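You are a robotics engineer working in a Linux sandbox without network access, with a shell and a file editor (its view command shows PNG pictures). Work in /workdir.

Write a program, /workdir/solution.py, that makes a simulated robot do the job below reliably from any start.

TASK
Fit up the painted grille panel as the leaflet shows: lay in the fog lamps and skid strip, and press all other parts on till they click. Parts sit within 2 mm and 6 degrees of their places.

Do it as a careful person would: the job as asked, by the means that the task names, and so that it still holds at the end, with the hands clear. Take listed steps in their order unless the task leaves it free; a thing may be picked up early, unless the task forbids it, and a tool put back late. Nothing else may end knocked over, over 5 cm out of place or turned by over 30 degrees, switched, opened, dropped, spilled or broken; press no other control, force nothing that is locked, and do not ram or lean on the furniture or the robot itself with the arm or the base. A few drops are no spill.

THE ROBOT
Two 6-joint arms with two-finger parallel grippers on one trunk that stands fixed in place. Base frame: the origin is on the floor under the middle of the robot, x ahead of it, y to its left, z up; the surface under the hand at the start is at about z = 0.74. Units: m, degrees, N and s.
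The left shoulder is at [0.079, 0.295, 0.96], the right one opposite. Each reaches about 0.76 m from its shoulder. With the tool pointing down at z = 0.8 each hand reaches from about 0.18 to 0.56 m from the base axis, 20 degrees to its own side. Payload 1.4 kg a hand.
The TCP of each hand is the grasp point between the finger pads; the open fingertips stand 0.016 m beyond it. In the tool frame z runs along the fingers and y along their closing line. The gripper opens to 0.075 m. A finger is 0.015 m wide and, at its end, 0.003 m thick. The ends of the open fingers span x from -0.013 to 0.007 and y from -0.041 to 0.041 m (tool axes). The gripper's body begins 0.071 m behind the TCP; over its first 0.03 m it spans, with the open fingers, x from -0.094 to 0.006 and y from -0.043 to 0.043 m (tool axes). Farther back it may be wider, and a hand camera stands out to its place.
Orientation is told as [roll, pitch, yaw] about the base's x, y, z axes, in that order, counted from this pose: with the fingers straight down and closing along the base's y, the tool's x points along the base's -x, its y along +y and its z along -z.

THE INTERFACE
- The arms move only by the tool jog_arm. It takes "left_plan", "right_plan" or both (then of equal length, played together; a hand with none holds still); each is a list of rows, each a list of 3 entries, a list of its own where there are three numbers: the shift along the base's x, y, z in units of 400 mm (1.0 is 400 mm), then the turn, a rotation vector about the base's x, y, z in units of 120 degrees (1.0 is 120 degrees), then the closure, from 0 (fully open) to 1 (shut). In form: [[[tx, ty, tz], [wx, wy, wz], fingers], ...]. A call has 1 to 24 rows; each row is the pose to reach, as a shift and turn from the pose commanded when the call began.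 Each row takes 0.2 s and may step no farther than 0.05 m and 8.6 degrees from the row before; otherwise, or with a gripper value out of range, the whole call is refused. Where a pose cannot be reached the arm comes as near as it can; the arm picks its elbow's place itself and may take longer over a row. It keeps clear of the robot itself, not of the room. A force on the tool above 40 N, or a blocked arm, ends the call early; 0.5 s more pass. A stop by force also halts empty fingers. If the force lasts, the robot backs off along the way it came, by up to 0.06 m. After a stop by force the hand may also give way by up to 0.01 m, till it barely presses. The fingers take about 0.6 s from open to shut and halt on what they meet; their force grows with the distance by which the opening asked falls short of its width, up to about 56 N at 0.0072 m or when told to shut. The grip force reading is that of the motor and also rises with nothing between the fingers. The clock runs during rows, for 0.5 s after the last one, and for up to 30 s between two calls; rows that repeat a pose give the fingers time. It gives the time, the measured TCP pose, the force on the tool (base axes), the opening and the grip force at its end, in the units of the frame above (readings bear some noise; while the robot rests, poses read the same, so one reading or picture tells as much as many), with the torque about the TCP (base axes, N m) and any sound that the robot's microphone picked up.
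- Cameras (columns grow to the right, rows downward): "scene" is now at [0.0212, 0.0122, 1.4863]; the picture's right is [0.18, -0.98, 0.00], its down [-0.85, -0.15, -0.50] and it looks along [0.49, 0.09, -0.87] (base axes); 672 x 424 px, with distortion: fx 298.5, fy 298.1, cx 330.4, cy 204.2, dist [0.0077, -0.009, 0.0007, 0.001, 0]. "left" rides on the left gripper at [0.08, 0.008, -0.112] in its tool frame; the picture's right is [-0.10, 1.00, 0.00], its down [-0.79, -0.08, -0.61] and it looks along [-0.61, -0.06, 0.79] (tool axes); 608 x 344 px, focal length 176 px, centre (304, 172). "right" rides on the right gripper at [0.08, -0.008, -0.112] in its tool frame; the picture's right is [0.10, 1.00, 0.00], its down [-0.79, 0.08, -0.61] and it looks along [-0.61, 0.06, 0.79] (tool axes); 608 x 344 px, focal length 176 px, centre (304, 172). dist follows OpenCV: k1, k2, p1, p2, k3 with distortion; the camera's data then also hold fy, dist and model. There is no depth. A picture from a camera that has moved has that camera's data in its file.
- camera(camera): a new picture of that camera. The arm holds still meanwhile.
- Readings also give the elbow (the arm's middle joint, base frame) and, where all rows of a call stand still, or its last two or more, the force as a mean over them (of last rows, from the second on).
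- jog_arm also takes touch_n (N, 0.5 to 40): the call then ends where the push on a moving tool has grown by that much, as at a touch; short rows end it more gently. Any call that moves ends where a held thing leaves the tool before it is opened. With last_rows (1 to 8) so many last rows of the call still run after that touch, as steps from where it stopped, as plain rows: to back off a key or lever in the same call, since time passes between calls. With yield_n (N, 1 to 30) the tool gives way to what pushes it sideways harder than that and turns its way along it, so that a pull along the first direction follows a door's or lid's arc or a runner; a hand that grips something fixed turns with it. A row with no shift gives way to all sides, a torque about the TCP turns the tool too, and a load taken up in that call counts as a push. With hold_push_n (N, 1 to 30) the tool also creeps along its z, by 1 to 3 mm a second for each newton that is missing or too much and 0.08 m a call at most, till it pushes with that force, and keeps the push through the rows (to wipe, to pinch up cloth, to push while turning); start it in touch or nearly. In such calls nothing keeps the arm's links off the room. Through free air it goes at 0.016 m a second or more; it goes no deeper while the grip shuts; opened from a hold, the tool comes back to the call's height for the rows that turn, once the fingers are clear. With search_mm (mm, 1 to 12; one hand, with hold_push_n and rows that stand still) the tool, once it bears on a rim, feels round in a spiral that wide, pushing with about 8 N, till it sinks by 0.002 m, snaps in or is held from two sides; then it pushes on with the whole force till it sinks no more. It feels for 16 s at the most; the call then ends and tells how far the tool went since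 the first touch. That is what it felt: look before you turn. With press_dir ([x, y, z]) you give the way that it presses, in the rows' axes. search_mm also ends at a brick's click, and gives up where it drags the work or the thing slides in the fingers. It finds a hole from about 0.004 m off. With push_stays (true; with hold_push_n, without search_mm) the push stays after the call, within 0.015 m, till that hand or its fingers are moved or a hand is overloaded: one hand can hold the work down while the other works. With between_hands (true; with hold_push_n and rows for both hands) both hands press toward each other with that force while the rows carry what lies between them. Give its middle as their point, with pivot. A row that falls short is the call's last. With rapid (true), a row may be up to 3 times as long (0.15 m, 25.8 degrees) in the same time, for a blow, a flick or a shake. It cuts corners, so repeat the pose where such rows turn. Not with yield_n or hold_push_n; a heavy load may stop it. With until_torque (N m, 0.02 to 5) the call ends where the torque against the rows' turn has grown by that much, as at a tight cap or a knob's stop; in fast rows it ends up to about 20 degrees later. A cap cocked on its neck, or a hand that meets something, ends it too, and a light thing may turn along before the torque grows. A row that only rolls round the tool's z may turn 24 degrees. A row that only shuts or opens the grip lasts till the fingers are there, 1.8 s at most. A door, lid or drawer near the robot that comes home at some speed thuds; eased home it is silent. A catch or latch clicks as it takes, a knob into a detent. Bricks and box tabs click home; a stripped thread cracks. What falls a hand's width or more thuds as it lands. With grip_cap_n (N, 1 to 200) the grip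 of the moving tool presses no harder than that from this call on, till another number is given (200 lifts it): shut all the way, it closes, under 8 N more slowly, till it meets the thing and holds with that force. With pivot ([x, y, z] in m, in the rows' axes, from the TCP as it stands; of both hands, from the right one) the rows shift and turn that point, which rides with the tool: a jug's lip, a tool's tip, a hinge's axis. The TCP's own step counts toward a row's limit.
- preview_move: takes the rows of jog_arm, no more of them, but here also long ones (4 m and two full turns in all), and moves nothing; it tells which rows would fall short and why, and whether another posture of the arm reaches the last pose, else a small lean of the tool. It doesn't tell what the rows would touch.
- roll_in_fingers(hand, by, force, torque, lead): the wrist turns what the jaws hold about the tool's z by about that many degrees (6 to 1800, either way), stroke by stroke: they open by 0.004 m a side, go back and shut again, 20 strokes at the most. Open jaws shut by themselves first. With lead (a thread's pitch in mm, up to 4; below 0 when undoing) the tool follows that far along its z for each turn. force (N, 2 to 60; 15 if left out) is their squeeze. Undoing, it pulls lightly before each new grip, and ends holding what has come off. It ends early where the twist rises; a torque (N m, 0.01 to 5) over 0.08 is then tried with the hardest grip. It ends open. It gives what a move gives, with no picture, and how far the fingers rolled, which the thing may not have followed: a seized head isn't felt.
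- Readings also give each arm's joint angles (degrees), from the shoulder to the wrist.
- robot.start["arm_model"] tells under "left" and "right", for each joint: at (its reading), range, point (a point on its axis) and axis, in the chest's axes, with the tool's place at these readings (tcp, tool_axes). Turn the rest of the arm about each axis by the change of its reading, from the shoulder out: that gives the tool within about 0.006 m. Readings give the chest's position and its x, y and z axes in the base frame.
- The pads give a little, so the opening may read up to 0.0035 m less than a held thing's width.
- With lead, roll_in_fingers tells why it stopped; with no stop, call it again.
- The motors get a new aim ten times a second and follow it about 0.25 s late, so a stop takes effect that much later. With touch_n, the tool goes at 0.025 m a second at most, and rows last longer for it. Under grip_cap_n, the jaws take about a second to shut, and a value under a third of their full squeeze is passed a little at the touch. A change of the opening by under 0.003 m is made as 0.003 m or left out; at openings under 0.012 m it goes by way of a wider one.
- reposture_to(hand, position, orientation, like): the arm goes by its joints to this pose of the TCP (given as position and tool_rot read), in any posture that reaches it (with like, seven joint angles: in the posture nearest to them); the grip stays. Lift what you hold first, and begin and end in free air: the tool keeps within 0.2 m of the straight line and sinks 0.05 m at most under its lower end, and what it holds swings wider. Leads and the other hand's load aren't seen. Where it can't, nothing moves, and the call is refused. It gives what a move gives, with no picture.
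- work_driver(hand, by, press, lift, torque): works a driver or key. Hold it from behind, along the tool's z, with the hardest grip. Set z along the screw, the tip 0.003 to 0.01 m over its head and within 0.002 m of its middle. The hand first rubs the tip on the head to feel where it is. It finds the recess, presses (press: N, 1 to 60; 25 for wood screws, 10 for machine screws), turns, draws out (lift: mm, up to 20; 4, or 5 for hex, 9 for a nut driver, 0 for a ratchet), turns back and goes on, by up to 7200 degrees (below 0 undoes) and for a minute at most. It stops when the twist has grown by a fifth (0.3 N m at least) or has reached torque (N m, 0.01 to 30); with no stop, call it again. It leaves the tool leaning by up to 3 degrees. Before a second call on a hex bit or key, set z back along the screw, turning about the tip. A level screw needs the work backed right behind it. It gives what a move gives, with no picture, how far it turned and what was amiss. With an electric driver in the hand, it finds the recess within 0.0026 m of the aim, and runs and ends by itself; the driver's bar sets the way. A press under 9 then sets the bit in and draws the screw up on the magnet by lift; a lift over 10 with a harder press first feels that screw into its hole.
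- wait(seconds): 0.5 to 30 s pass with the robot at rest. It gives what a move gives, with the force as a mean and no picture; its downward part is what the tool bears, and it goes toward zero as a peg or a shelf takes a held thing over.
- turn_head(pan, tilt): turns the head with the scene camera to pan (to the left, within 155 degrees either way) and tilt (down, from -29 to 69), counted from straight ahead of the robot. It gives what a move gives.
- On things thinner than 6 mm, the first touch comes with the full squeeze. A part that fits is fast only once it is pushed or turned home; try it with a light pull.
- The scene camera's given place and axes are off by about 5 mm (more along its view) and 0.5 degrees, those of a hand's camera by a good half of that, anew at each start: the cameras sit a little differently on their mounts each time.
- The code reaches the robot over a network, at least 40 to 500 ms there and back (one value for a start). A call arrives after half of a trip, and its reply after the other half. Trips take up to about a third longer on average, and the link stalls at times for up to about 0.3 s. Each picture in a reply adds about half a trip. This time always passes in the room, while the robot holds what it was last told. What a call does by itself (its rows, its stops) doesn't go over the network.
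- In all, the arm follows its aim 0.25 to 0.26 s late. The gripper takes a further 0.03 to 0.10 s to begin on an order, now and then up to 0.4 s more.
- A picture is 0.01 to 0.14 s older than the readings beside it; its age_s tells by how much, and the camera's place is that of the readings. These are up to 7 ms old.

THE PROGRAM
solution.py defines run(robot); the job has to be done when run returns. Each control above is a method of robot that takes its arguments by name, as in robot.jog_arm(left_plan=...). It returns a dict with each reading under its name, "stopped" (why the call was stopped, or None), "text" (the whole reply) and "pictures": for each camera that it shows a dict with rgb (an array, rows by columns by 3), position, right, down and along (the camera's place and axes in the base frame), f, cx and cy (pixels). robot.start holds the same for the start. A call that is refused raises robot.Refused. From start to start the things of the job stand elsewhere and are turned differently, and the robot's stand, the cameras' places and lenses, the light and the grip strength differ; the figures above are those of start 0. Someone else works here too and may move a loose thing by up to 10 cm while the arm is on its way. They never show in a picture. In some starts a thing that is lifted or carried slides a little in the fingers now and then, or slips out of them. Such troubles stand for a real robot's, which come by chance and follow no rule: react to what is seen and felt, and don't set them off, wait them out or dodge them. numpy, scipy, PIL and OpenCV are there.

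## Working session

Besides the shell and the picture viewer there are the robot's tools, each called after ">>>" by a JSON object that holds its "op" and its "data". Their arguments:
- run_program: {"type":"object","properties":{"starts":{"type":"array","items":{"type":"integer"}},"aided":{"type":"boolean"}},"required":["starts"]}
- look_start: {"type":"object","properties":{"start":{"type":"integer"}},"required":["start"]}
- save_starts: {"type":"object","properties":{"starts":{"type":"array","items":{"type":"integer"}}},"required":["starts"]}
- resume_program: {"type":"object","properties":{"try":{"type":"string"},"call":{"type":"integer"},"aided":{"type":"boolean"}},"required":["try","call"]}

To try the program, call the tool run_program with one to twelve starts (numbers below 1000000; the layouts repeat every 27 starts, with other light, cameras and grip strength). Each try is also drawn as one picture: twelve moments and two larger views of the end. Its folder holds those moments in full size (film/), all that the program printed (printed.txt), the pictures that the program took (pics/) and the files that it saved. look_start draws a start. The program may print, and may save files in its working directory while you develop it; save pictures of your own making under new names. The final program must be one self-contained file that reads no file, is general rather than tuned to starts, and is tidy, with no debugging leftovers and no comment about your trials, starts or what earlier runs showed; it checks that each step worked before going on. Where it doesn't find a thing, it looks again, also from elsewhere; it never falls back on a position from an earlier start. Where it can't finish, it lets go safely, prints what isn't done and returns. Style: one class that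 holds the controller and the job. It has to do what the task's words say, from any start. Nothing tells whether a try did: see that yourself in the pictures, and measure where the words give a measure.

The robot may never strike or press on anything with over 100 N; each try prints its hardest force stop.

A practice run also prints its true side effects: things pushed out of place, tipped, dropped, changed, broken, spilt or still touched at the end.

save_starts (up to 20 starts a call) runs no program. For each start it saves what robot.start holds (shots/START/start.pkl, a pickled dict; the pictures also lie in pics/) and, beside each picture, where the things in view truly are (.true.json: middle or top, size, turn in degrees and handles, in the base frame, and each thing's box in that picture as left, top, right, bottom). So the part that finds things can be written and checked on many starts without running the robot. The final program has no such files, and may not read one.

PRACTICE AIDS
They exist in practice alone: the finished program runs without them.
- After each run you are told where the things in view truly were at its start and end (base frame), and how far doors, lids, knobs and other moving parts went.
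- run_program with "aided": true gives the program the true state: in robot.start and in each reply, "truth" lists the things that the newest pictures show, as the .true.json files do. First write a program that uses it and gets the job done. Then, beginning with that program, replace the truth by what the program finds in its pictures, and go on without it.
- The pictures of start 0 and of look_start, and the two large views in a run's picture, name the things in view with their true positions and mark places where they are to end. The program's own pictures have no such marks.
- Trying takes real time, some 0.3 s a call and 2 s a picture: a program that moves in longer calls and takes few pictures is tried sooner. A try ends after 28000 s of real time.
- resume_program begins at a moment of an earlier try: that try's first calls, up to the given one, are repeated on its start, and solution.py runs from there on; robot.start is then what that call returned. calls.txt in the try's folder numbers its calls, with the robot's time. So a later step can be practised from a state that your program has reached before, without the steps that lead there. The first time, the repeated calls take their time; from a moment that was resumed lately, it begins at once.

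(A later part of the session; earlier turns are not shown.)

>>> {"op": "run_program", "data": {"starts": [3036,3037,3038,3039,3040,3041,3042,3043,3044,3045,3046,3047]}}

```text
start 3036: the program ran to its end; ended at 1947 s after 942 calls; force stops 0; side effects: none; picture: runs/066_start3036/film.png
truly, at the start (base frame, m): fog lamp middle [0.574, 0.31, 0.758], turned 47.0 degrees; fog lamp middle [0.209, 0.452, 0.758], turned 142.0 degrees; skid strip middle [0.369, -0.372, 0.746], turned 6.0 degrees; longest chrome slat middle [0.194, 0.277, 0.747], turned -83.0 degrees; long chrome slat middle [0.18, 0.02, 0.747], turned -89.0 degrees; short chrome slat middle [0.238, -0.065, 0.747], turned -84.0 degrees; shortest chrome slat middle [0.291, 0.147, 0.747], turned -78.0 degrees; lamp ring middle [0.385, 0.408, 0.749], turned 113.0 degrees; lamp ring middle [0.572, 0.545, 0.749], turned -141.0 degrees; running lamp middle [0.633, 0.479, 0.749], turned -162.0 degrees; running lamp middle [0.267, 0.32, 0.749], turned 120.0 degrees; parking sensor middle [0.447, -0.452, 0.75], turned 43.0 degrees; parking sensor middle [0.551, -0.221, 0.75], turned -57.0 degrees; radar cover middle [0.472, -0.292, 0.748], turned 19.0 degrees; front camera middle [0.394, -0.283, 0.751], turned -46.0 degrees; towing eye cover middle [0.369, -0.163, 0.748], turned -145.0 degrees
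truly, at the end (base frame, m): fog lamp middle [0.403, 0.272, 0.776], turned 175.0 degrees; fog lamp middle [0.436, -0.098, 0.776], turned -7.0 degrees; skid strip middle [0.332, 0.079, 0.777], turned 95.0 degrees; longest chrome slat middle [0.491, 0.094, 0.779], turned -85.0 degrees; long chrome slat middle [0.464, 0.091, 0.779], turned -85.0 degrees; short chrome slat middle [0.436, 0.089, 0.779], turned -85.0 degrees; shortest chrome slat middle [0.408, 0.086, 0.779], turned 95.0 degrees; lamp ring middle [0.403, 0.273, 0.783], turned -41.0 degrees; lamp ring middle [0.436, -0.098, 0.783], turned -84.0 degrees; running lamp middle [0.502, -0.094, 0.776], turned 95.0 degrees; running lamp middle [0.469, 0.281, 0.776], turned -85.0 degrees; parking sensor middle [0.395, -0.039, 0.772], turned 96.0 degrees; parking sensor middle [0.373, 0.208, 0.772], turned 77.0 degrees; radar cover middle [0.365, 0.143, 0.775], turned 95.0 degrees; front camera middle [0.37, 0.083, 0.775], turned 96.0 degrees; towing eye cover middle [0.375, 0.023, 0.775], turned 37.0 degrees

start 3037: the program ran to its end; ended at 1834 s after 918 calls; force stops 0; side effects: none; picture: runs/066_start3037/film.png
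truly, at the start (base frame, m): fog lamp middle [0.481, 0.292, 0.758], turned -177.0 degrees; fog lamp middle [0.67, 0.465, 0.758], turned 7.0 degrees; skid strip middle [0.421, -0.425, 0.746], turned 178.0 degrees; longest chrome slat middle [0.266, 0.289, 0.747], turned 93.0 degrees; long chrome slat middle [0.313, -0.129, 0.747], turned -98.0 degrees; short chrome slat middle [0.269, 0.044, 0.747], turned -100.0 degrees; shortest chrome slat middle [0.343, 0.092, 0.747], turned -70.0 degrees; lamp ring middle [0.643, 0.21, 0.749], turned 6.0 degrees; lamp ring middle [0.479, 0.469, 0.749], turned -46.0 degrees; running lamp middle [0.387, 0.268, 0.749], turned 16.0 degrees; running lamp middle [0.578, 0.316, 0.749], turned 79.0 degrees; parking sensor middle [0.366, -0.238, 0.75], turned -92.0 degrees; parking sensor middle [0.554, -0.512, 0.75], turned 80.0 degrees; radar cover middle [0.61, -0.277, 0.748], turned -154.0 degrees; front camera middle [0.494, -0.291, 0.751], turned -12.0 degrees; towing eye cover middle [0.625, -0.406, 0.748], turned -89.0 degrees
truly, at the end (base frame, m): fog lamp middle [0.491, 0.186, 0.776], turned 63.0 degrees; fog lamp middle [0.474, -0.186, 0.776], turned -57.0 degrees; skid strip middle [0.395, 0.004, 0.777], turned -93.0 degrees; longest chrome slat middle [0.554, -0.003, 0.779], turned 87.0 degrees; long chrome slat middle [0.526, -0.002, 0.779], turned -93.0 degrees; short chrome slat middle [0.498, -0.001, 0.779], turned -93.0 degrees; shortest chrome slat middle [0.47, 0.001, 0.779], turned -93.0 degrees; lamp ring middle [0.474, -0.186, 0.783], turned 0.0 degrees; lamp ring middle [0.491, 0.186, 0.783], turned 117.0 degrees; running lamp middle [0.557, 0.185, 0.776], turned 87.0 degrees; running lamp middle [0.54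, -0.191, 0.776], turned -93.0 degrees; parking sensor middle [0.441, -0.122, 0.772], turned 147.0 degrees; parking sensor middle [0.452, 0.126, 0.772], turned -53.0 degrees; radar cover middle [0.435, 0.062, 0.775], turned -93.0 degrees; front camera middle [0.433, 0.002, 0.775], turned 88.0 degrees; towing eye cover middle [0.43, -0.058, 0.775], turned -99.0 degrees
Trouble: the right arm was held up (stopped in row 8 (right hand): the held thing left the tool; the commanded pose is now the measured one).

start 3038: the program ran to its end; ended at 1859 s after 916 calls; force stops 0; side effects: none; picture: runs/066_start3038/film.png
truly, at the start (base frame, m): fog lamp middle [0.443, 0.326, 0.758], turned 138.0 degrees; fog lamp middle [0.551, 0.454, 0.758], turned -140.0 degrees; skid strip middle [0.631, -0.465, 0.746], turned 161.0 degrees; longest chrome slat middle [0.295, 0.138, 0.747], turned -79.0 degrees; long chrome slat middle [0.25, 0.101, 0.747], turned -84.0 degrees; short chrome slat middle [0.332, -0.158, 0.747], turned -102.0 degrees; shortest chrome slat middle [0.343, 0.225, 0.747], turned 84.0 degrees; lamp ring middle [0.434, 0.489, 0.749], turned -122.0 degrees; lamp ring middle [0.342, 0.401, 0.749], turned -131.0 degrees; running lamp middle [0.595, 0.352, 0.749], turned 0.0 degrees; running lamp middle [0.237, 0.371, 0.749], turned -98.0 degrees; parking sensor middle [0.622, -0.302, 0.75], turned 60.0 degrees; parking sensor middle [0.378, -0.478, 0.75], turned -41.0 degrees; radar cover middle [0.47, -0.288, 0.748], turned 145.0 degrees; front camera middle [0.704, -0.202, 0.751], turned -66.0 degrees; towing eye cover middle [0.656, -0.102, 0.748], turned 175.0 degrees
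truly, at the end (base frame, m): fog lamp middle [0.478, 0.195, 0.776], turned 39.0 degrees; fog lamp middle [0.514, -0.176, 0.776], turned -63.0 degrees; skid strip middle [0.409, 0.001, 0.777], turned -84.0 degrees; longest chrome slat middle [0.568, 0.016, 0.779], turned -84.0 degrees; long chrome slat middle [0.54, 0.014, 0.779], turned -84.0 degrees; short chrome slat middle [0.512, 0.011, 0.779], turned -85.0 degrees; shortest chrome slat middle [0.484, 0.008, 0.779], turned -84.0 degrees; lamp ring middle [0.514, -0.176, 0.783], turned -58.0 degrees; lamp ring middle [0.479, 0.194, 0.783], turned 57.0 degrees; running lamp middle [0.544, 0.203, 0.776], turned -85.0 degrees; running lamp middle [0.58, -0.171, 0.776], turned 95.0 degrees; parking sensor middle [0.449, 0.129, 0.772], turned 153.0 degrees; parking sensor middle [0.472, -0.118, 0.772], turned -155.0 degrees; radar cover middle [0.441, 0.064, 0.775], turned 95.0 degrees; front camera middle [0.447, 0.005, 0.775], turned 96.0 degrees; towing eye cover middle [0.452, -0.055, 0.775], turned 134.0 degrees

start 3039: the program ran to its end; ended at 1808 s after 904 calls; force stops 0; side effects: none; picture: runs/066_start3039/film.png
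truly, at the start (base frame, m): fog lamp middle [0.48, 0.266, 0.758], turned 5.0 degrees; fog lamp middle [0.558, 0.471, 0.758], turned 21.0 degrees; skid strip middle [0.421, -0.467, 0.746], turned 3.0 degrees; longest chrome slat middle [0.216, 0.063, 0.747], turned 103.0 degrees; long chrome slat middle [0.331, -0.133, 0.747], turned -94.0 degrees; short chrome slat middle [0.276, -0.211, 0.747], turned 101.0 degrees; shortest chrome slat middle [0.291, 0.147, 0.747], turned -73.0 degrees; lamp ring middle [0.561, 0.365, 0.749], turned -132.0 degrees; lamp ring middle [0.599, 0.147, 0.749], turned -143.0 degrees; running lamp middle [0.327, 0.289, 0.749], turned -39.0 degrees; running lamp middle [0.233, 0.314, 0.749], turned 43.0 degrees; parking sensor middle [0.642, -0.077, 0.75], turned -99.0 degrees; parking sensor middle [0.517, -0.527, 0.75], turned -59.0 degrees; radar cover middle [0.452, -0.32, 0.748], turned -34.0 degrees; front camera middle [0.381, -0.28, 0.751], turned -117.0 degrees; towing eye cover middle [0.68, -0.329, 0.748], turned 170.0 degrees
truly, at the end (base frame, m): fog lamp middle [0.444, 0.156, 0.776], turned -159.0 degrees; fog lamp middle [0.466, -0.215, 0.776], turned 2.0 degrees; skid strip middle [0.367, -0.034, 0.777], turned 93.0 degrees; longest chrome slat middle [0.527, -0.025, 0.779], turned 93.0 degrees; long chrome slat middle [0.499, -0.027, 0.779], turned -87.0 degrees; short chrome slat middle [0.471, -0.028, 0.779], turned 93.0 degrees; shortest chrome slat middle [0.443, -0.03, 0.779], turned -87.0 degrees; lamp ring middle [0.445, 0.157, 0.783], turned -158.0 degrees; lamp ring middle [0.466, -0.215, 0.783], turned -155.0 degrees; running lamp middle [0.51, 0.162, 0.776], turned -87.0 degrees; running lamp middle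 [0.532, -0.213, 0.776], turned 93.0 degrees; parking sensor middle [0.412, 0.093, 0.772], turned -40.0 degrees; parking sensor middle [0.426, -0.155, 0.772], turned -90.0 degrees; radar cover middle [0.402, 0.028, 0.775], turned 94.0 degrees; front camera middle [0.405, -0.032, 0.775], turned 93.0 degrees; towing eye cover middle [0.409, -0.092, 0.775], turned -144.0 degrees
Trouble: the lamp ring isn't where it was seen.

start 3040: the program ran to its end; ended at 2093 s after 971 calls; force stops 0; side effects: none; picture: runs/066_start3040/film.png
truly, at the start (base frame, m): fog lamp middle [0.472, 0.463, 0.758], turned 18.0 degrees; fog lamp middle [0.714, 0.333, 0.758], turned -36.0 degrees; skid strip middle [0.348, -0.435, 0.746], turned -5.0 degrees; longest chrome slat middle [0.263, 0.232, 0.747], turned -99.0 degrees; long chrome slat middle [0.26, -0.111, 0.747], turned 84.0 degrees; short chrome slat middle [0.21, -0.119, 0.747], turned -88.0 degrees; shortest chrome slat middle [0.323, 0.208, 0.747], turned -79.0 degrees; lamp ring middle [0.564, 0.329, 0.749], turned -18.0 degrees; lamp ring middle [0.368, 0.348, 0.749], turned -88.0 degrees; running lamp middle [0.649, 0.431, 0.749], turned -93.0 degrees; running lamp middle [0.465, 0.321, 0.749], turned 111.0 degrees; parking sensor middle [0.603, -0.139, 0.75], turned -3.0 degrees; parking sensor middle [0.376, -0.368, 0.75], turned -77.0 degrees; radar cover middle [0.544, -0.411, 0.748], turned -120.0 degrees; front camera middle [0.453, -0.291, 0.751], turned 139.0 degrees; towing eye cover middle [0.342, -0.531, 0.748], turned 23.0 degrees
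truly, at the end (base frame, m): fog lamp middle [0.461, 0.178, 0.776], turned -63.0 degrees; fog lamp middle [0.428, -0.192, 0.776], turned -79.0 degrees; skid strip middle [0.357, 0.001, 0.777], turned 85.0 degrees; longest chrome slat middle [0.517, -0.013, 0.779], turned -95.0 degrees; long chrome slat middle [0.489, -0.011, 0.779], turned 85.0 degrees; short chrome slat middle [0.461, -0.008, 0.779], turned -95.0 degrees; shortest chrome slat middle [0.433, -0.006, 0.779], turned -95.0 degrees; lamp ring middle [0.461, 0.178, 0.783], turned 66.0 degrees; lamp ring middle [0.429, -0.192, 0.783], turned -60.0 degrees; running lamp middle [0.494, -0.2, 0.776], turned 85.0 degrees; running lamp middle [0.527, 0.175, 0.776], turned -95.0 degrees; parking sensor middle [0.42, 0.12, 0.772], turned 13.0 degrees; parking sensor middle [0.398, -0.127, 0.772], turned -155.0 degrees; radar cover middle [0.4, 0.057, 0.775], turned -95.0 degrees; front camera middle [0.395, -0.003, 0.775], turned 85.0 degrees; towing eye cover middle [0.39, -0.062, 0.775], turned 146.0 degrees
Trouble: the fingers don't get round the push rivet.

start 3041: the program ran to its end; ended at 1998 s after 904 calls; force stops 0; side effects: none; picture: runs/066_start3041/film.png
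truly, at the start (base frame, m): fog lamp middle [0.328, 0.555, 0.758], turned 84.0 degrees; fog lamp middle [0.593, 0.334, 0.758], turned -137.0 degrees; skid strip middle [0.49, -0.37, 0.746], turned -174.0 degrees; longest chrome slat middle [0.298, 0.151, 0.747], turned -89.0 degrees; long chrome slat middle [0.34, 0.021, 0.747], turned -85.0 degrees; short chrome slat middle [0.262, -0.117, 0.747], turned -92.0 degrees; shortest chrome slat middle [0.357, 0.306, 0.747], turned -93.0 degrees; lamp ring middle [0.426, 0.369, 0.749], turned -143.0 degrees; lamp ring middle [0.54, 0.534, 0.749], turned 60.0 degrees; running lamp middle [0.364, 0.459, 0.749], turned -139.0 degrees; running lamp middle [0.429, 0.522, 0.749], turned -98.0 degrees; parking sensor middle [0.357, -0.182, 0.75], turned 148.0 degrees; parking sensor middle [0.443, -0.45, 0.75], turned 34.0 degrees; radar cover middle [0.45, -0.291, 0.748], turned 23.0 degrees; front camera middle [0.652, -0.159, 0.751], turned -12.0 degrees; towing eye cover middle [0.604, -0.253, 0.748], turned -176.0 degrees
truly, at the end (base frame, m): fog lamp middle [0.499, 0.252, 0.776], turned 64.0 degrees; fog lamp middle [0.501, -0.12, 0.776], turned 115.0 degrees; skid strip middle [0.412, 0.066, 0.777], turned -90.0 degrees; longest chrome slat middle [0.572, 0.067, 0.779], turned 90.0 degrees; long chrome slat middle [0.544, 0.066, 0.779], turned 90.0 degrees; short chrome slat middle [0.516, 0.066, 0.779], turned -90.0 degrees; shortest chrome slat middle [0.488, 0.066, 0.779], turned 90.0 degrees; lamp ring middle [0.499, 0.252, 0.783], turned 144.0 degrees; lamp ring middle [0.501, -0.12, 0.783], turned 57.0 degrees; running lamp middle [0.567, -0.121, 0.776], turned -90.0 degrees; running lamp middle [0.565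, 0.255, 0.776], turned -90.0 degrees; parking sensor middle [0.465, -0.058, 0.772], turned 18.0 degrees; parking sensor middle [0.464, 0.19, 0.772], turned -168.0 degrees; radar cover middle [0.45, 0.126, 0.775], turned 90.0 degrees; front camera middle [0.45, 0.066, 0.775], turned 90.0 degrees; towing eye cover middle [0.451, 0.006, 0.775], turned 88.0 degrees

start 3042: the program ran to its end; ended at 1952 s after 934 calls; force stops 0; side effects: none; picture: runs/066_start3042/film.png
truly, at the start (base frame, m): fog lamp middle [0.205, 0.388, 0.758], turned 7.0 degrees; fog lamp middle [0.566, 0.428, 0.758], turned -76.0 degrees; skid strip middle [0.452, -0.365, 0.746], turned 2.0 degrees; longest chrome slat middle [0.205, 0.218, 0.747], turned -85.0 degrees; long chrome slat middle [0.259, -0.089, 0.747], turned -85.0 degrees; short chrome slat middle [0.181, 0.012, 0.747], turned 101.0 degrees; shortest chrome slat middle [0.261, 0.262, 0.747], turned 121.0 degrees; lamp ring middle [0.483, 0.435, 0.749], turned 18.0 degrees; lamp ring middle [0.428, 0.523, 0.749], turned 13.0 degrees; running lamp middle [0.3, 0.398, 0.749], turned -38.0 degrees; running lamp middle [0.265, 0.558, 0.749], turned -112.0 degrees; parking sensor middle [0.461, -0.31, 0.75], turned 106.0 degrees; parking sensor middle [0.278, -0.414, 0.75], turned 2.0 degrees; radar cover middle [0.623, -0.205, 0.748], turned -134.0 degrees; front camera middle [0.2, -0.141, 0.751], turned 110.0 degrees; towing eye cover middle [0.489, -0.184, 0.748], turned 80.0 degrees
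truly, at the end (base frame, m): fog lamp middle [0.408, 0.283, 0.776], turned 105.0 degrees; fog lamp middle [0.443, -0.087, 0.776], turned -146.0 degrees; skid strip middle [0.338, 0.09, 0.777], turned 95.0 degrees; longest chrome slat middle [0.497, 0.105, 0.779], turned 95.0 degrees; long chrome slat middle [0.469, 0.102, 0.779], turned -85.0 degrees; short chrome slat middle [0.442, 0.1, 0.779], turned 95.0 degrees; shortest chrome slat middle [0.414, 0.097, 0.779], turned -85.0 degrees; lamp ring middle [0.408, 0.283, 0.783], turned 64.0 degrees; lamp ring middle [0.443, -0.087, 0.783], turned 118.0 degrees; running lamp middle [0.509, -0.083, 0.776], turned -85.0 degrees; running lamp middle [0.474, 0.291, 0.776], turned 95.0 degrees; parking sensor middle [0.401, -0.029, 0.772], turned 65.0 degrees; parking sensor middle [0.378, 0.218, 0.772], turned 12.0 degrees; radar cover middle [0.37, 0.153, 0.775], turned -84.0 degrees; front camera middle [0.376, 0.093, 0.775], turned 95.0 degrees; towing eye cover middle [0.381, 0.034, 0.775], turned -32.0 degrees
Trouble: the left arm was held up (stopped in row 12 (left hand): the held thing left the tool; the commanded pose is now the measured one).

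start 3043: the program ran to its end; ended at 1841 s after 924 calls; force stops 0; side effects: none; picture: runs/066_start3043/film.png
truly, at the start (base frame, m): fog lamp middle [0.29, 0.223, 0.758], turned -10.0 degrees; fog lamp middle [0.31, 0.313, 0.758], turned 0.0 degrees; skid strip middle [0.407, -0.52, 0.746], turned 1.0 degrees; longest chrome slat middle [0.242, 0.027, 0.747], turned -94.0 degrees; long chrome slat middle [0.295, -0.239, 0.747], turned -87.0 degrees; short chrome slat middle [0.234, -0.229, 0.747], turned -92.0 degrees; shortest chrome slat middle [0.315, 0.079, 0.747], turned 103.0 degrees; lamp ring middle [0.449, 0.263, 0.749], turned -108.0 degrees; lamp ring middle [0.558, 0.237, 0.749], turned -163.0 degrees; running lamp middle [0.38, 0.367, 0.749], turned 106.0 degrees; running lamp middle [0.476, 0.392, 0.749], turned -1.0 degrees; radar cover middle [0.455, -0.403, 0.748], turned 104.0 degrees; front camera middle [0.427, -0.584, 0.751], turned 94.0 degrees; towing eye cover middle [0.297, -0.045, 0.748], turned -49.0 degrees; push rivet middle [0.353, -0.339, 0.746], turned -34.0 degrees; push rivet middle [0.386, -0.453, 0.746], turned 80.0 degrees
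truly, at the end (base frame, m): fog lamp middle [0.463, -0.27, 0.776], turned -93.0 degrees; fog lamp middle [0.458, 0.102, 0.776], turned -67.0 degrees; skid strip middle [0.373, -0.085, 0.777], turned 91.0 degrees; longest chrome slat middle [0.532, -0.083, 0.779], turned 91.0 degrees; long chrome slat middle [0.504, -0.083, 0.779], turned -89.0 degrees; short chrome slat middle [0.476, -0.084, 0.779], turned -89.0 degrees; shortest chrome slat middle [0.448, -0.084, 0.779], turned 91.0 degrees; lamp ring middle [0.458, 0.102, 0.783], turned 31.0 degrees; lamp ring middle [0.463, -0.27, 0.783], turned -56.0 degrees; running lamp middle [0.524, 0.105, 0.776], turned 91.0 degrees; running lamp middle [0.529, -0.271, 0.776], turned 90.0 degrees; parking sensor middle [0.423, 0.04, 0.772], turned -124.0 degrees; parking sensor middle [0.426, -0.208, 0.772], turned -46.0 degrees; radar cover middle [0.409, -0.024, 0.775], turned 91.0 degrees; front camera middle [0.41, -0.084, 0.775], turned 91.0 degrees; towing eye cover middle [0.411, -0.144, 0.775], turned -144.0 degrees

start 3044: the program ran to its end; ended at 2044 s after 935 calls; force stops 0; side effects: none; picture: runs/066_start3044/film.png
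truly, at the start (base frame, m): fog lamp middle [0.577, 0.399, 0.758], turned 17.0 degrees; fog lamp middle [0.696, 0.29, 0.758], turned 137.0 degrees; skid strip middle [0.624, -0.194, 0.746], turned -104.0 degrees; longest chrome slat middle [0.312, 0.16, 0.747], turned -92.0 degrees; long chrome slat middle [0.332, -0.12, 0.747], turned -93.0 degrees; short chrome slat middle [0.291, -0.119, 0.747], turned -97.0 degrees; shortest chrome slat middle [0.384, 0.216, 0.747], turned -80.0 degrees; lamp ring middle [0.386, 0.482, 0.749], turned -65.0 degrees; lamp ring middle [0.581, 0.266, 0.749], turned -108.0 degrees; running lamp middle [0.379, 0.084, 0.749], turned -175.0 degrees; running lamp middle [0.423, 0.365, 0.749], turned 108.0 degrees; parking sensor middle [0.422, -0.275, 0.75], turned 23.0 degrees; parking sensor middle [0.505, -0.299, 0.75], turned 152.0 degrees; radar cover middle [0.49, -0.402, 0.748], turned 69.0 degrees; front camera middle [0.327, -0.434, 0.751], turned 79.0 degrees; towing eye cover middle [0.58, -0.405, 0.748], turned 61.0 degrees
truly, at the end (base frame, m): fog lamp middle [0.535, 0.182, 0.776], turned -157.0 degrees; fog lamp middle [0.493, -0.188, 0.776], turned 88.0 degrees; skid strip middle [0.427, 0.007, 0.777], turned -97.0 degrees; longest chrome slat middle [0.586, -0.012, 0.779], turned -97.0 degrees; long chrome slat middle [0.558, -0.008, 0.779], turned -97.0 degrees; short chrome slat middle [0.53, -0.005, 0.779], turned -97.0 degrees; shortest chrome slat middle [0.503, -0.002, 0.779], turned -97.0 degrees; lamp ring middle [0.536, 0.181, 0.783], turned -89.0 degrees; lamp ring middle [0.493, -0.188, 0.783], turned -135.0 degrees; running lamp middle [0.559, -0.198, 0.776], turned -97.0 degrees; running lamp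 middle [0.601, 0.176, 0.776], turned 83.0 degrees; parking sensor middle [0.465, -0.122, 0.772], turned 96.0 degrees; parking sensor middle [0.493, 0.124, 0.772], turned -119.0 degrees; radar cover middle [0.472, 0.062, 0.775], turned 83.0 degrees; front camera middle [0.465, 0.002, 0.775], turned 83.0 degrees; towing eye cover middle [0.458, -0.057, 0.775], turned -28.0 degrees
Trouble: the right arm was held up (stopped in row 6 (right hand): the held thing left the tool; the commanded pose is now the measured one).

start 3045: the program ran to its end; ended at 2360 s after 1014 calls; force stops 0; side effects: none; picture: runs/066_start3045/film.png
truly, at the start (base frame, m): fog lamp middle [0.523, 0.491, 0.758], turned -163.0 degrees; fog lamp middle [0.586, 0.306, 0.758], turned 121.0 degrees; skid strip middle [0.503, -0.423, 0.746], turned -170.0 degrees; longest chrome slat middle [0.265, 0.175, 0.747], turned -82.0 degrees; long chrome slat middle [0.36, -0.095, 0.747], turned -90.0 degrees; short chrome slat middle [0.231, 0.102, 0.747], turned -88.0 degrees; shortest chrome slat middle [0.326, 0.114, 0.747], turned -84.0 degrees; lamp ring middle [0.607, 0.404, 0.749], turned -91.0 degrees; lamp ring middle [0.364, 0.496, 0.749], turned 35.0 degrees; running lamp middle [0.264, 0.343, 0.749], turned -143.0 degrees; running lamp middle [0.423, 0.397, 0.749], turned -95.0 degrees; parking sensor middle [0.596, 0.145, 0.75], turned 77.0 degrees; parking sensor middle [0.689, -0.169, 0.75], turned 36.0 degrees; radar cover middle [0.311, -0.207, 0.748], turned 77.0 degrees; front camera middle [0.633, -0.008, 0.751], turned -158.0 degrees; towing eye cover middle [0.612, -0.065, 0.748], turned 42.0 degrees
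truly, at the end (base frame, m): fog lamp middle [0.448, 0.245, 0.776], turned 54.0 degrees; fog lamp middle [0.49, -0.125, 0.776], turned 33.0 degrees; skid strip middle [0.381, 0.05, 0.777], turned -84.0 degrees; longest chrome slat middle [0.54, 0.068, 0.779], turned -84.0 degrees; long chrome slat middle [0.513, 0.065, 0.779], turned -84.0 degrees; short chrome slat middle [0.485, 0.062, 0.779], turned -84.0 degrees; shortest chrome slat middle [0.457, 0.058, 0.779], turned -84.0 degrees; lamp ring middle [0.49, -0.125, 0.783], turned -91.0 degrees; lamp ring middle [0.448, 0.245, 0.783], turned -32.0 degrees; running lamp middle [0.556, -0.12, 0.776], turned 96.0 degrees; running lamp middle [0.513, 0.254, 0.776], turned 96.0 degrees; parking sensor middle [0.419, 0.179, 0.772], turned 52.0 degrees; parking sensor middle [0.447, -0.067, 0.772], turned 13.0 degrees; radar cover middle [0.413, 0.114, 0.775], turned 96.0 degrees; front camera middle [0.419, 0.054, 0.775], turned 96.0 degrees; towing eye cover middle [0.426, -0.005, 0.775], turned 0.0 degrees

start 3046: the program ran to its end; ended at 2343 s after 1132 calls; force stops 0; side effects: none; picture: runs/066_start3046/film.png
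truly, at the start (base frame, m): fog lamp middle [0.619, 0.261, 0.758], turned -122.0 degrees; fog lamp middle [0.735, 0.225, 0.758], turned 125.0 degrees; skid strip middle [0.672, -0.553, 0.746], turned -8.0 degrees; longest chrome slat middle [0.368, 0.023, 0.747], turned -92.0 degrees; long chrome slat middle [0.462, -0.066, 0.747], turned 93.0 degrees; short chrome slat middle [0.379, -0.233, 0.747], turned -88.0 degrees; shortest chrome slat middle [0.419, -0.092, 0.747], turned 97.0 degrees; lamp ring middle [0.759, 0.114, 0.749], turned -134.0 degrees; lamp ring middle [0.704, 0.359, 0.749], turned -141.0 degrees; running lamp middle [0.465, 0.258, 0.749], turned -176.0 degrees; running lamp middle [0.414, 0.191, 0.749], turned -113.0 degrees; parking sensor middle [0.615, -0.425, 0.75], turned -18.0 degrees; parking sensor middle [0.418, -0.258, 0.75], turned -92.0 degrees; radar cover middle [0.384, -0.527, 0.748], turned 94.0 degrees; front camera middle [0.539, -0.424, 0.751], turned 180.0 degrees; towing eye cover middle [0.34, -0.282, 0.748], turned 103.0 degrees
truly, at the end (base frame, m): fog lamp middle [0.579, 0.099, 0.776], turned -145.0 degrees; fog lamp middle [0.589, -0.273, 0.776], turned -117.0 degrees; skid strip middle [0.496, -0.09, 0.777], turned 91.0 degrees; longest chrome slat middle [0.656, -0.085, 0.779], turned -88.0 degrees; long chrome slat middle [0.628, -0.086, 0.779], turned -88.0 degrees; short chrome slat middle [0.6, -0.087, 0.779], turned 92.0 degrees; shortest chrome slat middle [0.572, -0.087, 0.779], turned -88.0 degrees; lamp ring middle [0.579, 0.099, 0.783], turned 156.0 degrees; lamp ring middle [0.589, -0.273, 0.783], turned -47.0 degrees; running lamp middle [0.645, 0.103, 0.776], turned -88.0 degrees; running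 lamp middle [0.655, -0.273, 0.776], turned 92.0 degrees; parking sensor middle [0.545, 0.036, 0.772], turned 53.0 degrees; parking sensor middle [0.551, -0.212, 0.772], turned 124.0 degrees; radar cover middle [0.532, -0.029, 0.775], turned 92.0 degrees; front camera middle [0.534, -0.088, 0.775], turned 92.0 degrees; towing eye cover middle [0.536, -0.148, 0.775], turned 143.0 degrees
Trouble: the seat of the running lamp isn't in sight.

start 3047: the program ran to its end; ended at 2051 s after 902 calls; force stops 0; side effects: none; picture: runs/066_start3047/film.png
truly, at the start (base frame, m): fog lamp middle [0.662, 0.241, 0.758], turned 6.0 degrees; fog lamp middle [0.649, 0.079, 0.758], turned -46.0 degrees; skid strip middle [0.546, -0.439, 0.746], turned 0.0 degrees; longest chrome slat middle [0.271, 0.142, 0.747], turned -95.0 degrees; long chrome slat middle [0.506, -0.222, 0.747], turned 176.0 degrees; short chrome slat middle [0.284, -0.102, 0.747], turned -93.0 degrees; shortest chrome slat middle [0.336, 0.182, 0.747], turned 65.0 degrees; lamp ring middle [0.548, 0.33, 0.749], turned -98.0 degrees; lamp ring middle [0.53, 0.479, 0.749], turned 153.0 degrees; running lamp middle [0.606, 0.419, 0.749], turned 101.0 degrees; running lamp middle [0.359, 0.363, 0.749], turned -48.0 degrees; parking sensor middle [0.367, -0.108, 0.75], turned -148.0 degrees; parking sensor middle [0.648, -0.168, 0.75], turned 12.0 degrees; radar cover middle [0.592, -0.289, 0.748], turned 37.0 degrees; front camera middle [0.712, -0.169, 0.751], turned 68.0 degrees; towing eye cover middle [0.347, -0.171, 0.748], turned 36.0 degrees
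truly, at the end (base frame, m): fog lamp middle [0.509, 0.212, 0.776], turned 45.0 degrees; fog lamp middle [0.49, -0.159, 0.776], turned -48.0 degrees; skid strip middle [0.412, 0.031, 0.777], turned 87.0 degrees; longest chrome slat middle [0.572, 0.023, 0.779], turned -93.0 degrees; long chrome slat middle [0.544, 0.024, 0.779], turned -93.0 degrees; short chrome slat middle [0.516, 0.026, 0.779], turned -93.0 degrees; shortest chrome slat middle [0.488, 0.027, 0.779], turned 87.0 degrees; lamp ring middle [0.51, 0.212, 0.783], turned 43.0 degrees; lamp ring middle [0.49, -0.159, 0.783], turned 152.0 degrees; running lamp middle [0.556, -0.165, 0.776], turned -93.0 degrees; running lamp middle [0.576, 0.211, 0.776], turned -93.0 degrees; parking sensor middle [0.47, 0.152, 0.772], turned 58.0 degrees; parking sensor middle [0.457, -0.095, 0.772], turned 38.0 degrees; radar cover middle [0.453, 0.089, 0.775], turned 87.0 degrees; front camera middle [0.45, 0.029, 0.775], turned 87.0 degrees; towing eye cover middle [0.447, -0.031, 0.775], turned 147.0 degrees
```

```bash
cd /workdir; grep -l "Not done" runs/066*/printed.txt; grep -H . runs/066*/printed.txt | cut -c1-160; cat dev/ends.py; python3 dev/ends.py 066
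```

```text
runs/066_start3037/printed.txt:Trouble: the right arm was held up (stopped in row 8 (right hand): the held thing left the tool; the commanded pose is now the me
runs/066_start3039/printed.txt:Trouble: the lamp ring isn't where it was seen.
runs/066_start3040/printed.txt:Trouble: the fingers don't get round the push rivet.
runs/066_start3042/printed.txt:Trouble: the left arm was held up (stopped in row 12 (left hand): the held thing left the tool; the commanded pose is now the mea
runs/066_start3044/printed.txt:Trouble: the right arm was held up (stopped in row 6 (right hand): the held thing left the tool; the commanded pose is now the me
runs/066_start3046/printed.txt:Trouble: the seat of the running lamp isn't in sight.
import sys,glob,cv2,numpy as np
tiles=[]
for d in sorted(glob.glob('/workdir/runs/%s_start*'%sys.argv[1])):
    im=cv2.imread(sorted(glob.glob(d+'/film/11_*.png'))[-1]); f=im.astype(float)
    blue=((f[...,0]-f[...,2])>35)&(f[...,1]>f[...,2]+22)
    blue[:,:150]=0; blue[:,-150:]=0; blue[:110]=0
    m=cv2.morphologyEx(np.uint8(blue),cv2.MORPH_CLOSE,np.ones((25,25)))
    n,l,s,c=cv2.connectedComponentsWithStats(m); k=1+s[1:,4].argmax(); x,y=c[k].astype(int)
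    t=cv2.resize(cv2.getRectSubPix(im,(250,130),(float(x),float(y))),None,fx=2,fy=2,interpolation=cv2.INTER_CUBIC)
    cv2.putText(t,d.split('start')[-1],(4,18),0,.6,(0,0,255),2); tiles.append(t)
while len(tiles)%3: tiles.append(tiles[0]*0)
cv2.imwrite('/workdir/v/ends.png',np.vstack([np.hstack(tiles[i:i+3]) for i in range(0,len(tiles),3)]))
```

View /workdir/v/ends.png

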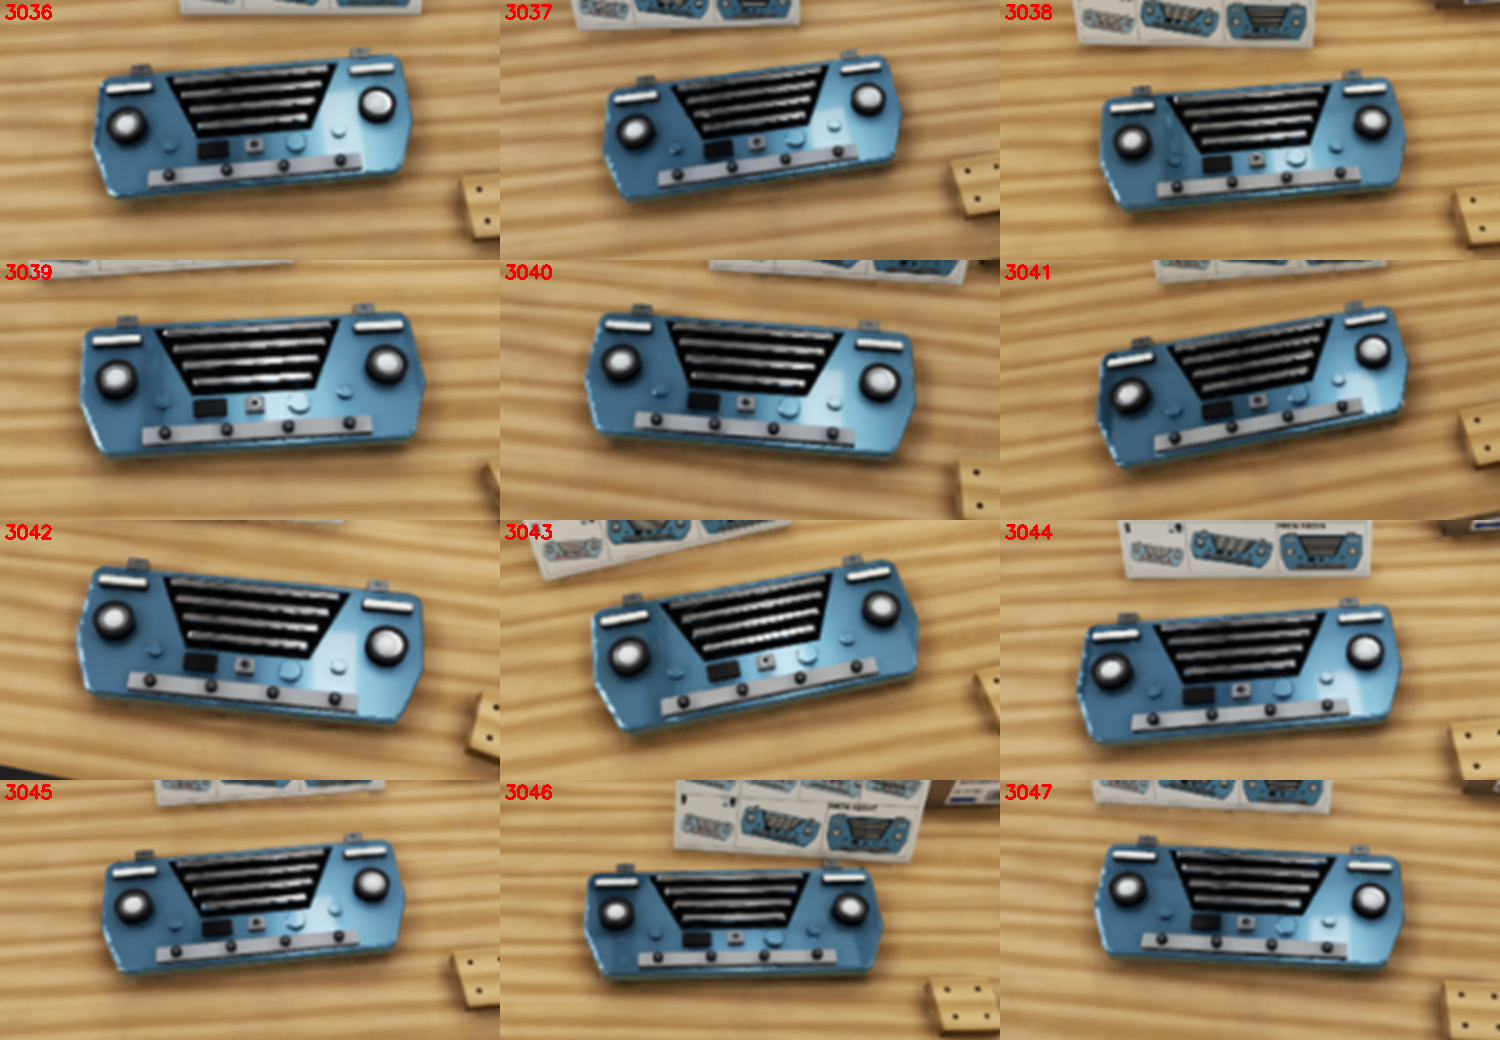

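```bash
cd /workdir && ls runs/066_start3036 runs/066_start3036/film | head -40; cmp solution.py old/solution_066.py && echo same
```

```text
runs/066_start3036:
calls.txt
film
film.png
pics
printed.txt
solution.py

runs/066_start3036/film:
00_0s.png
01_57s.png
02_104s.png
03_193s.png
04_308s.png
05_487s.png
06_673s.png
07_927s.png
08_1145s.png
09_1415s.png
10_1653s.png
11_1947s.png
same
```

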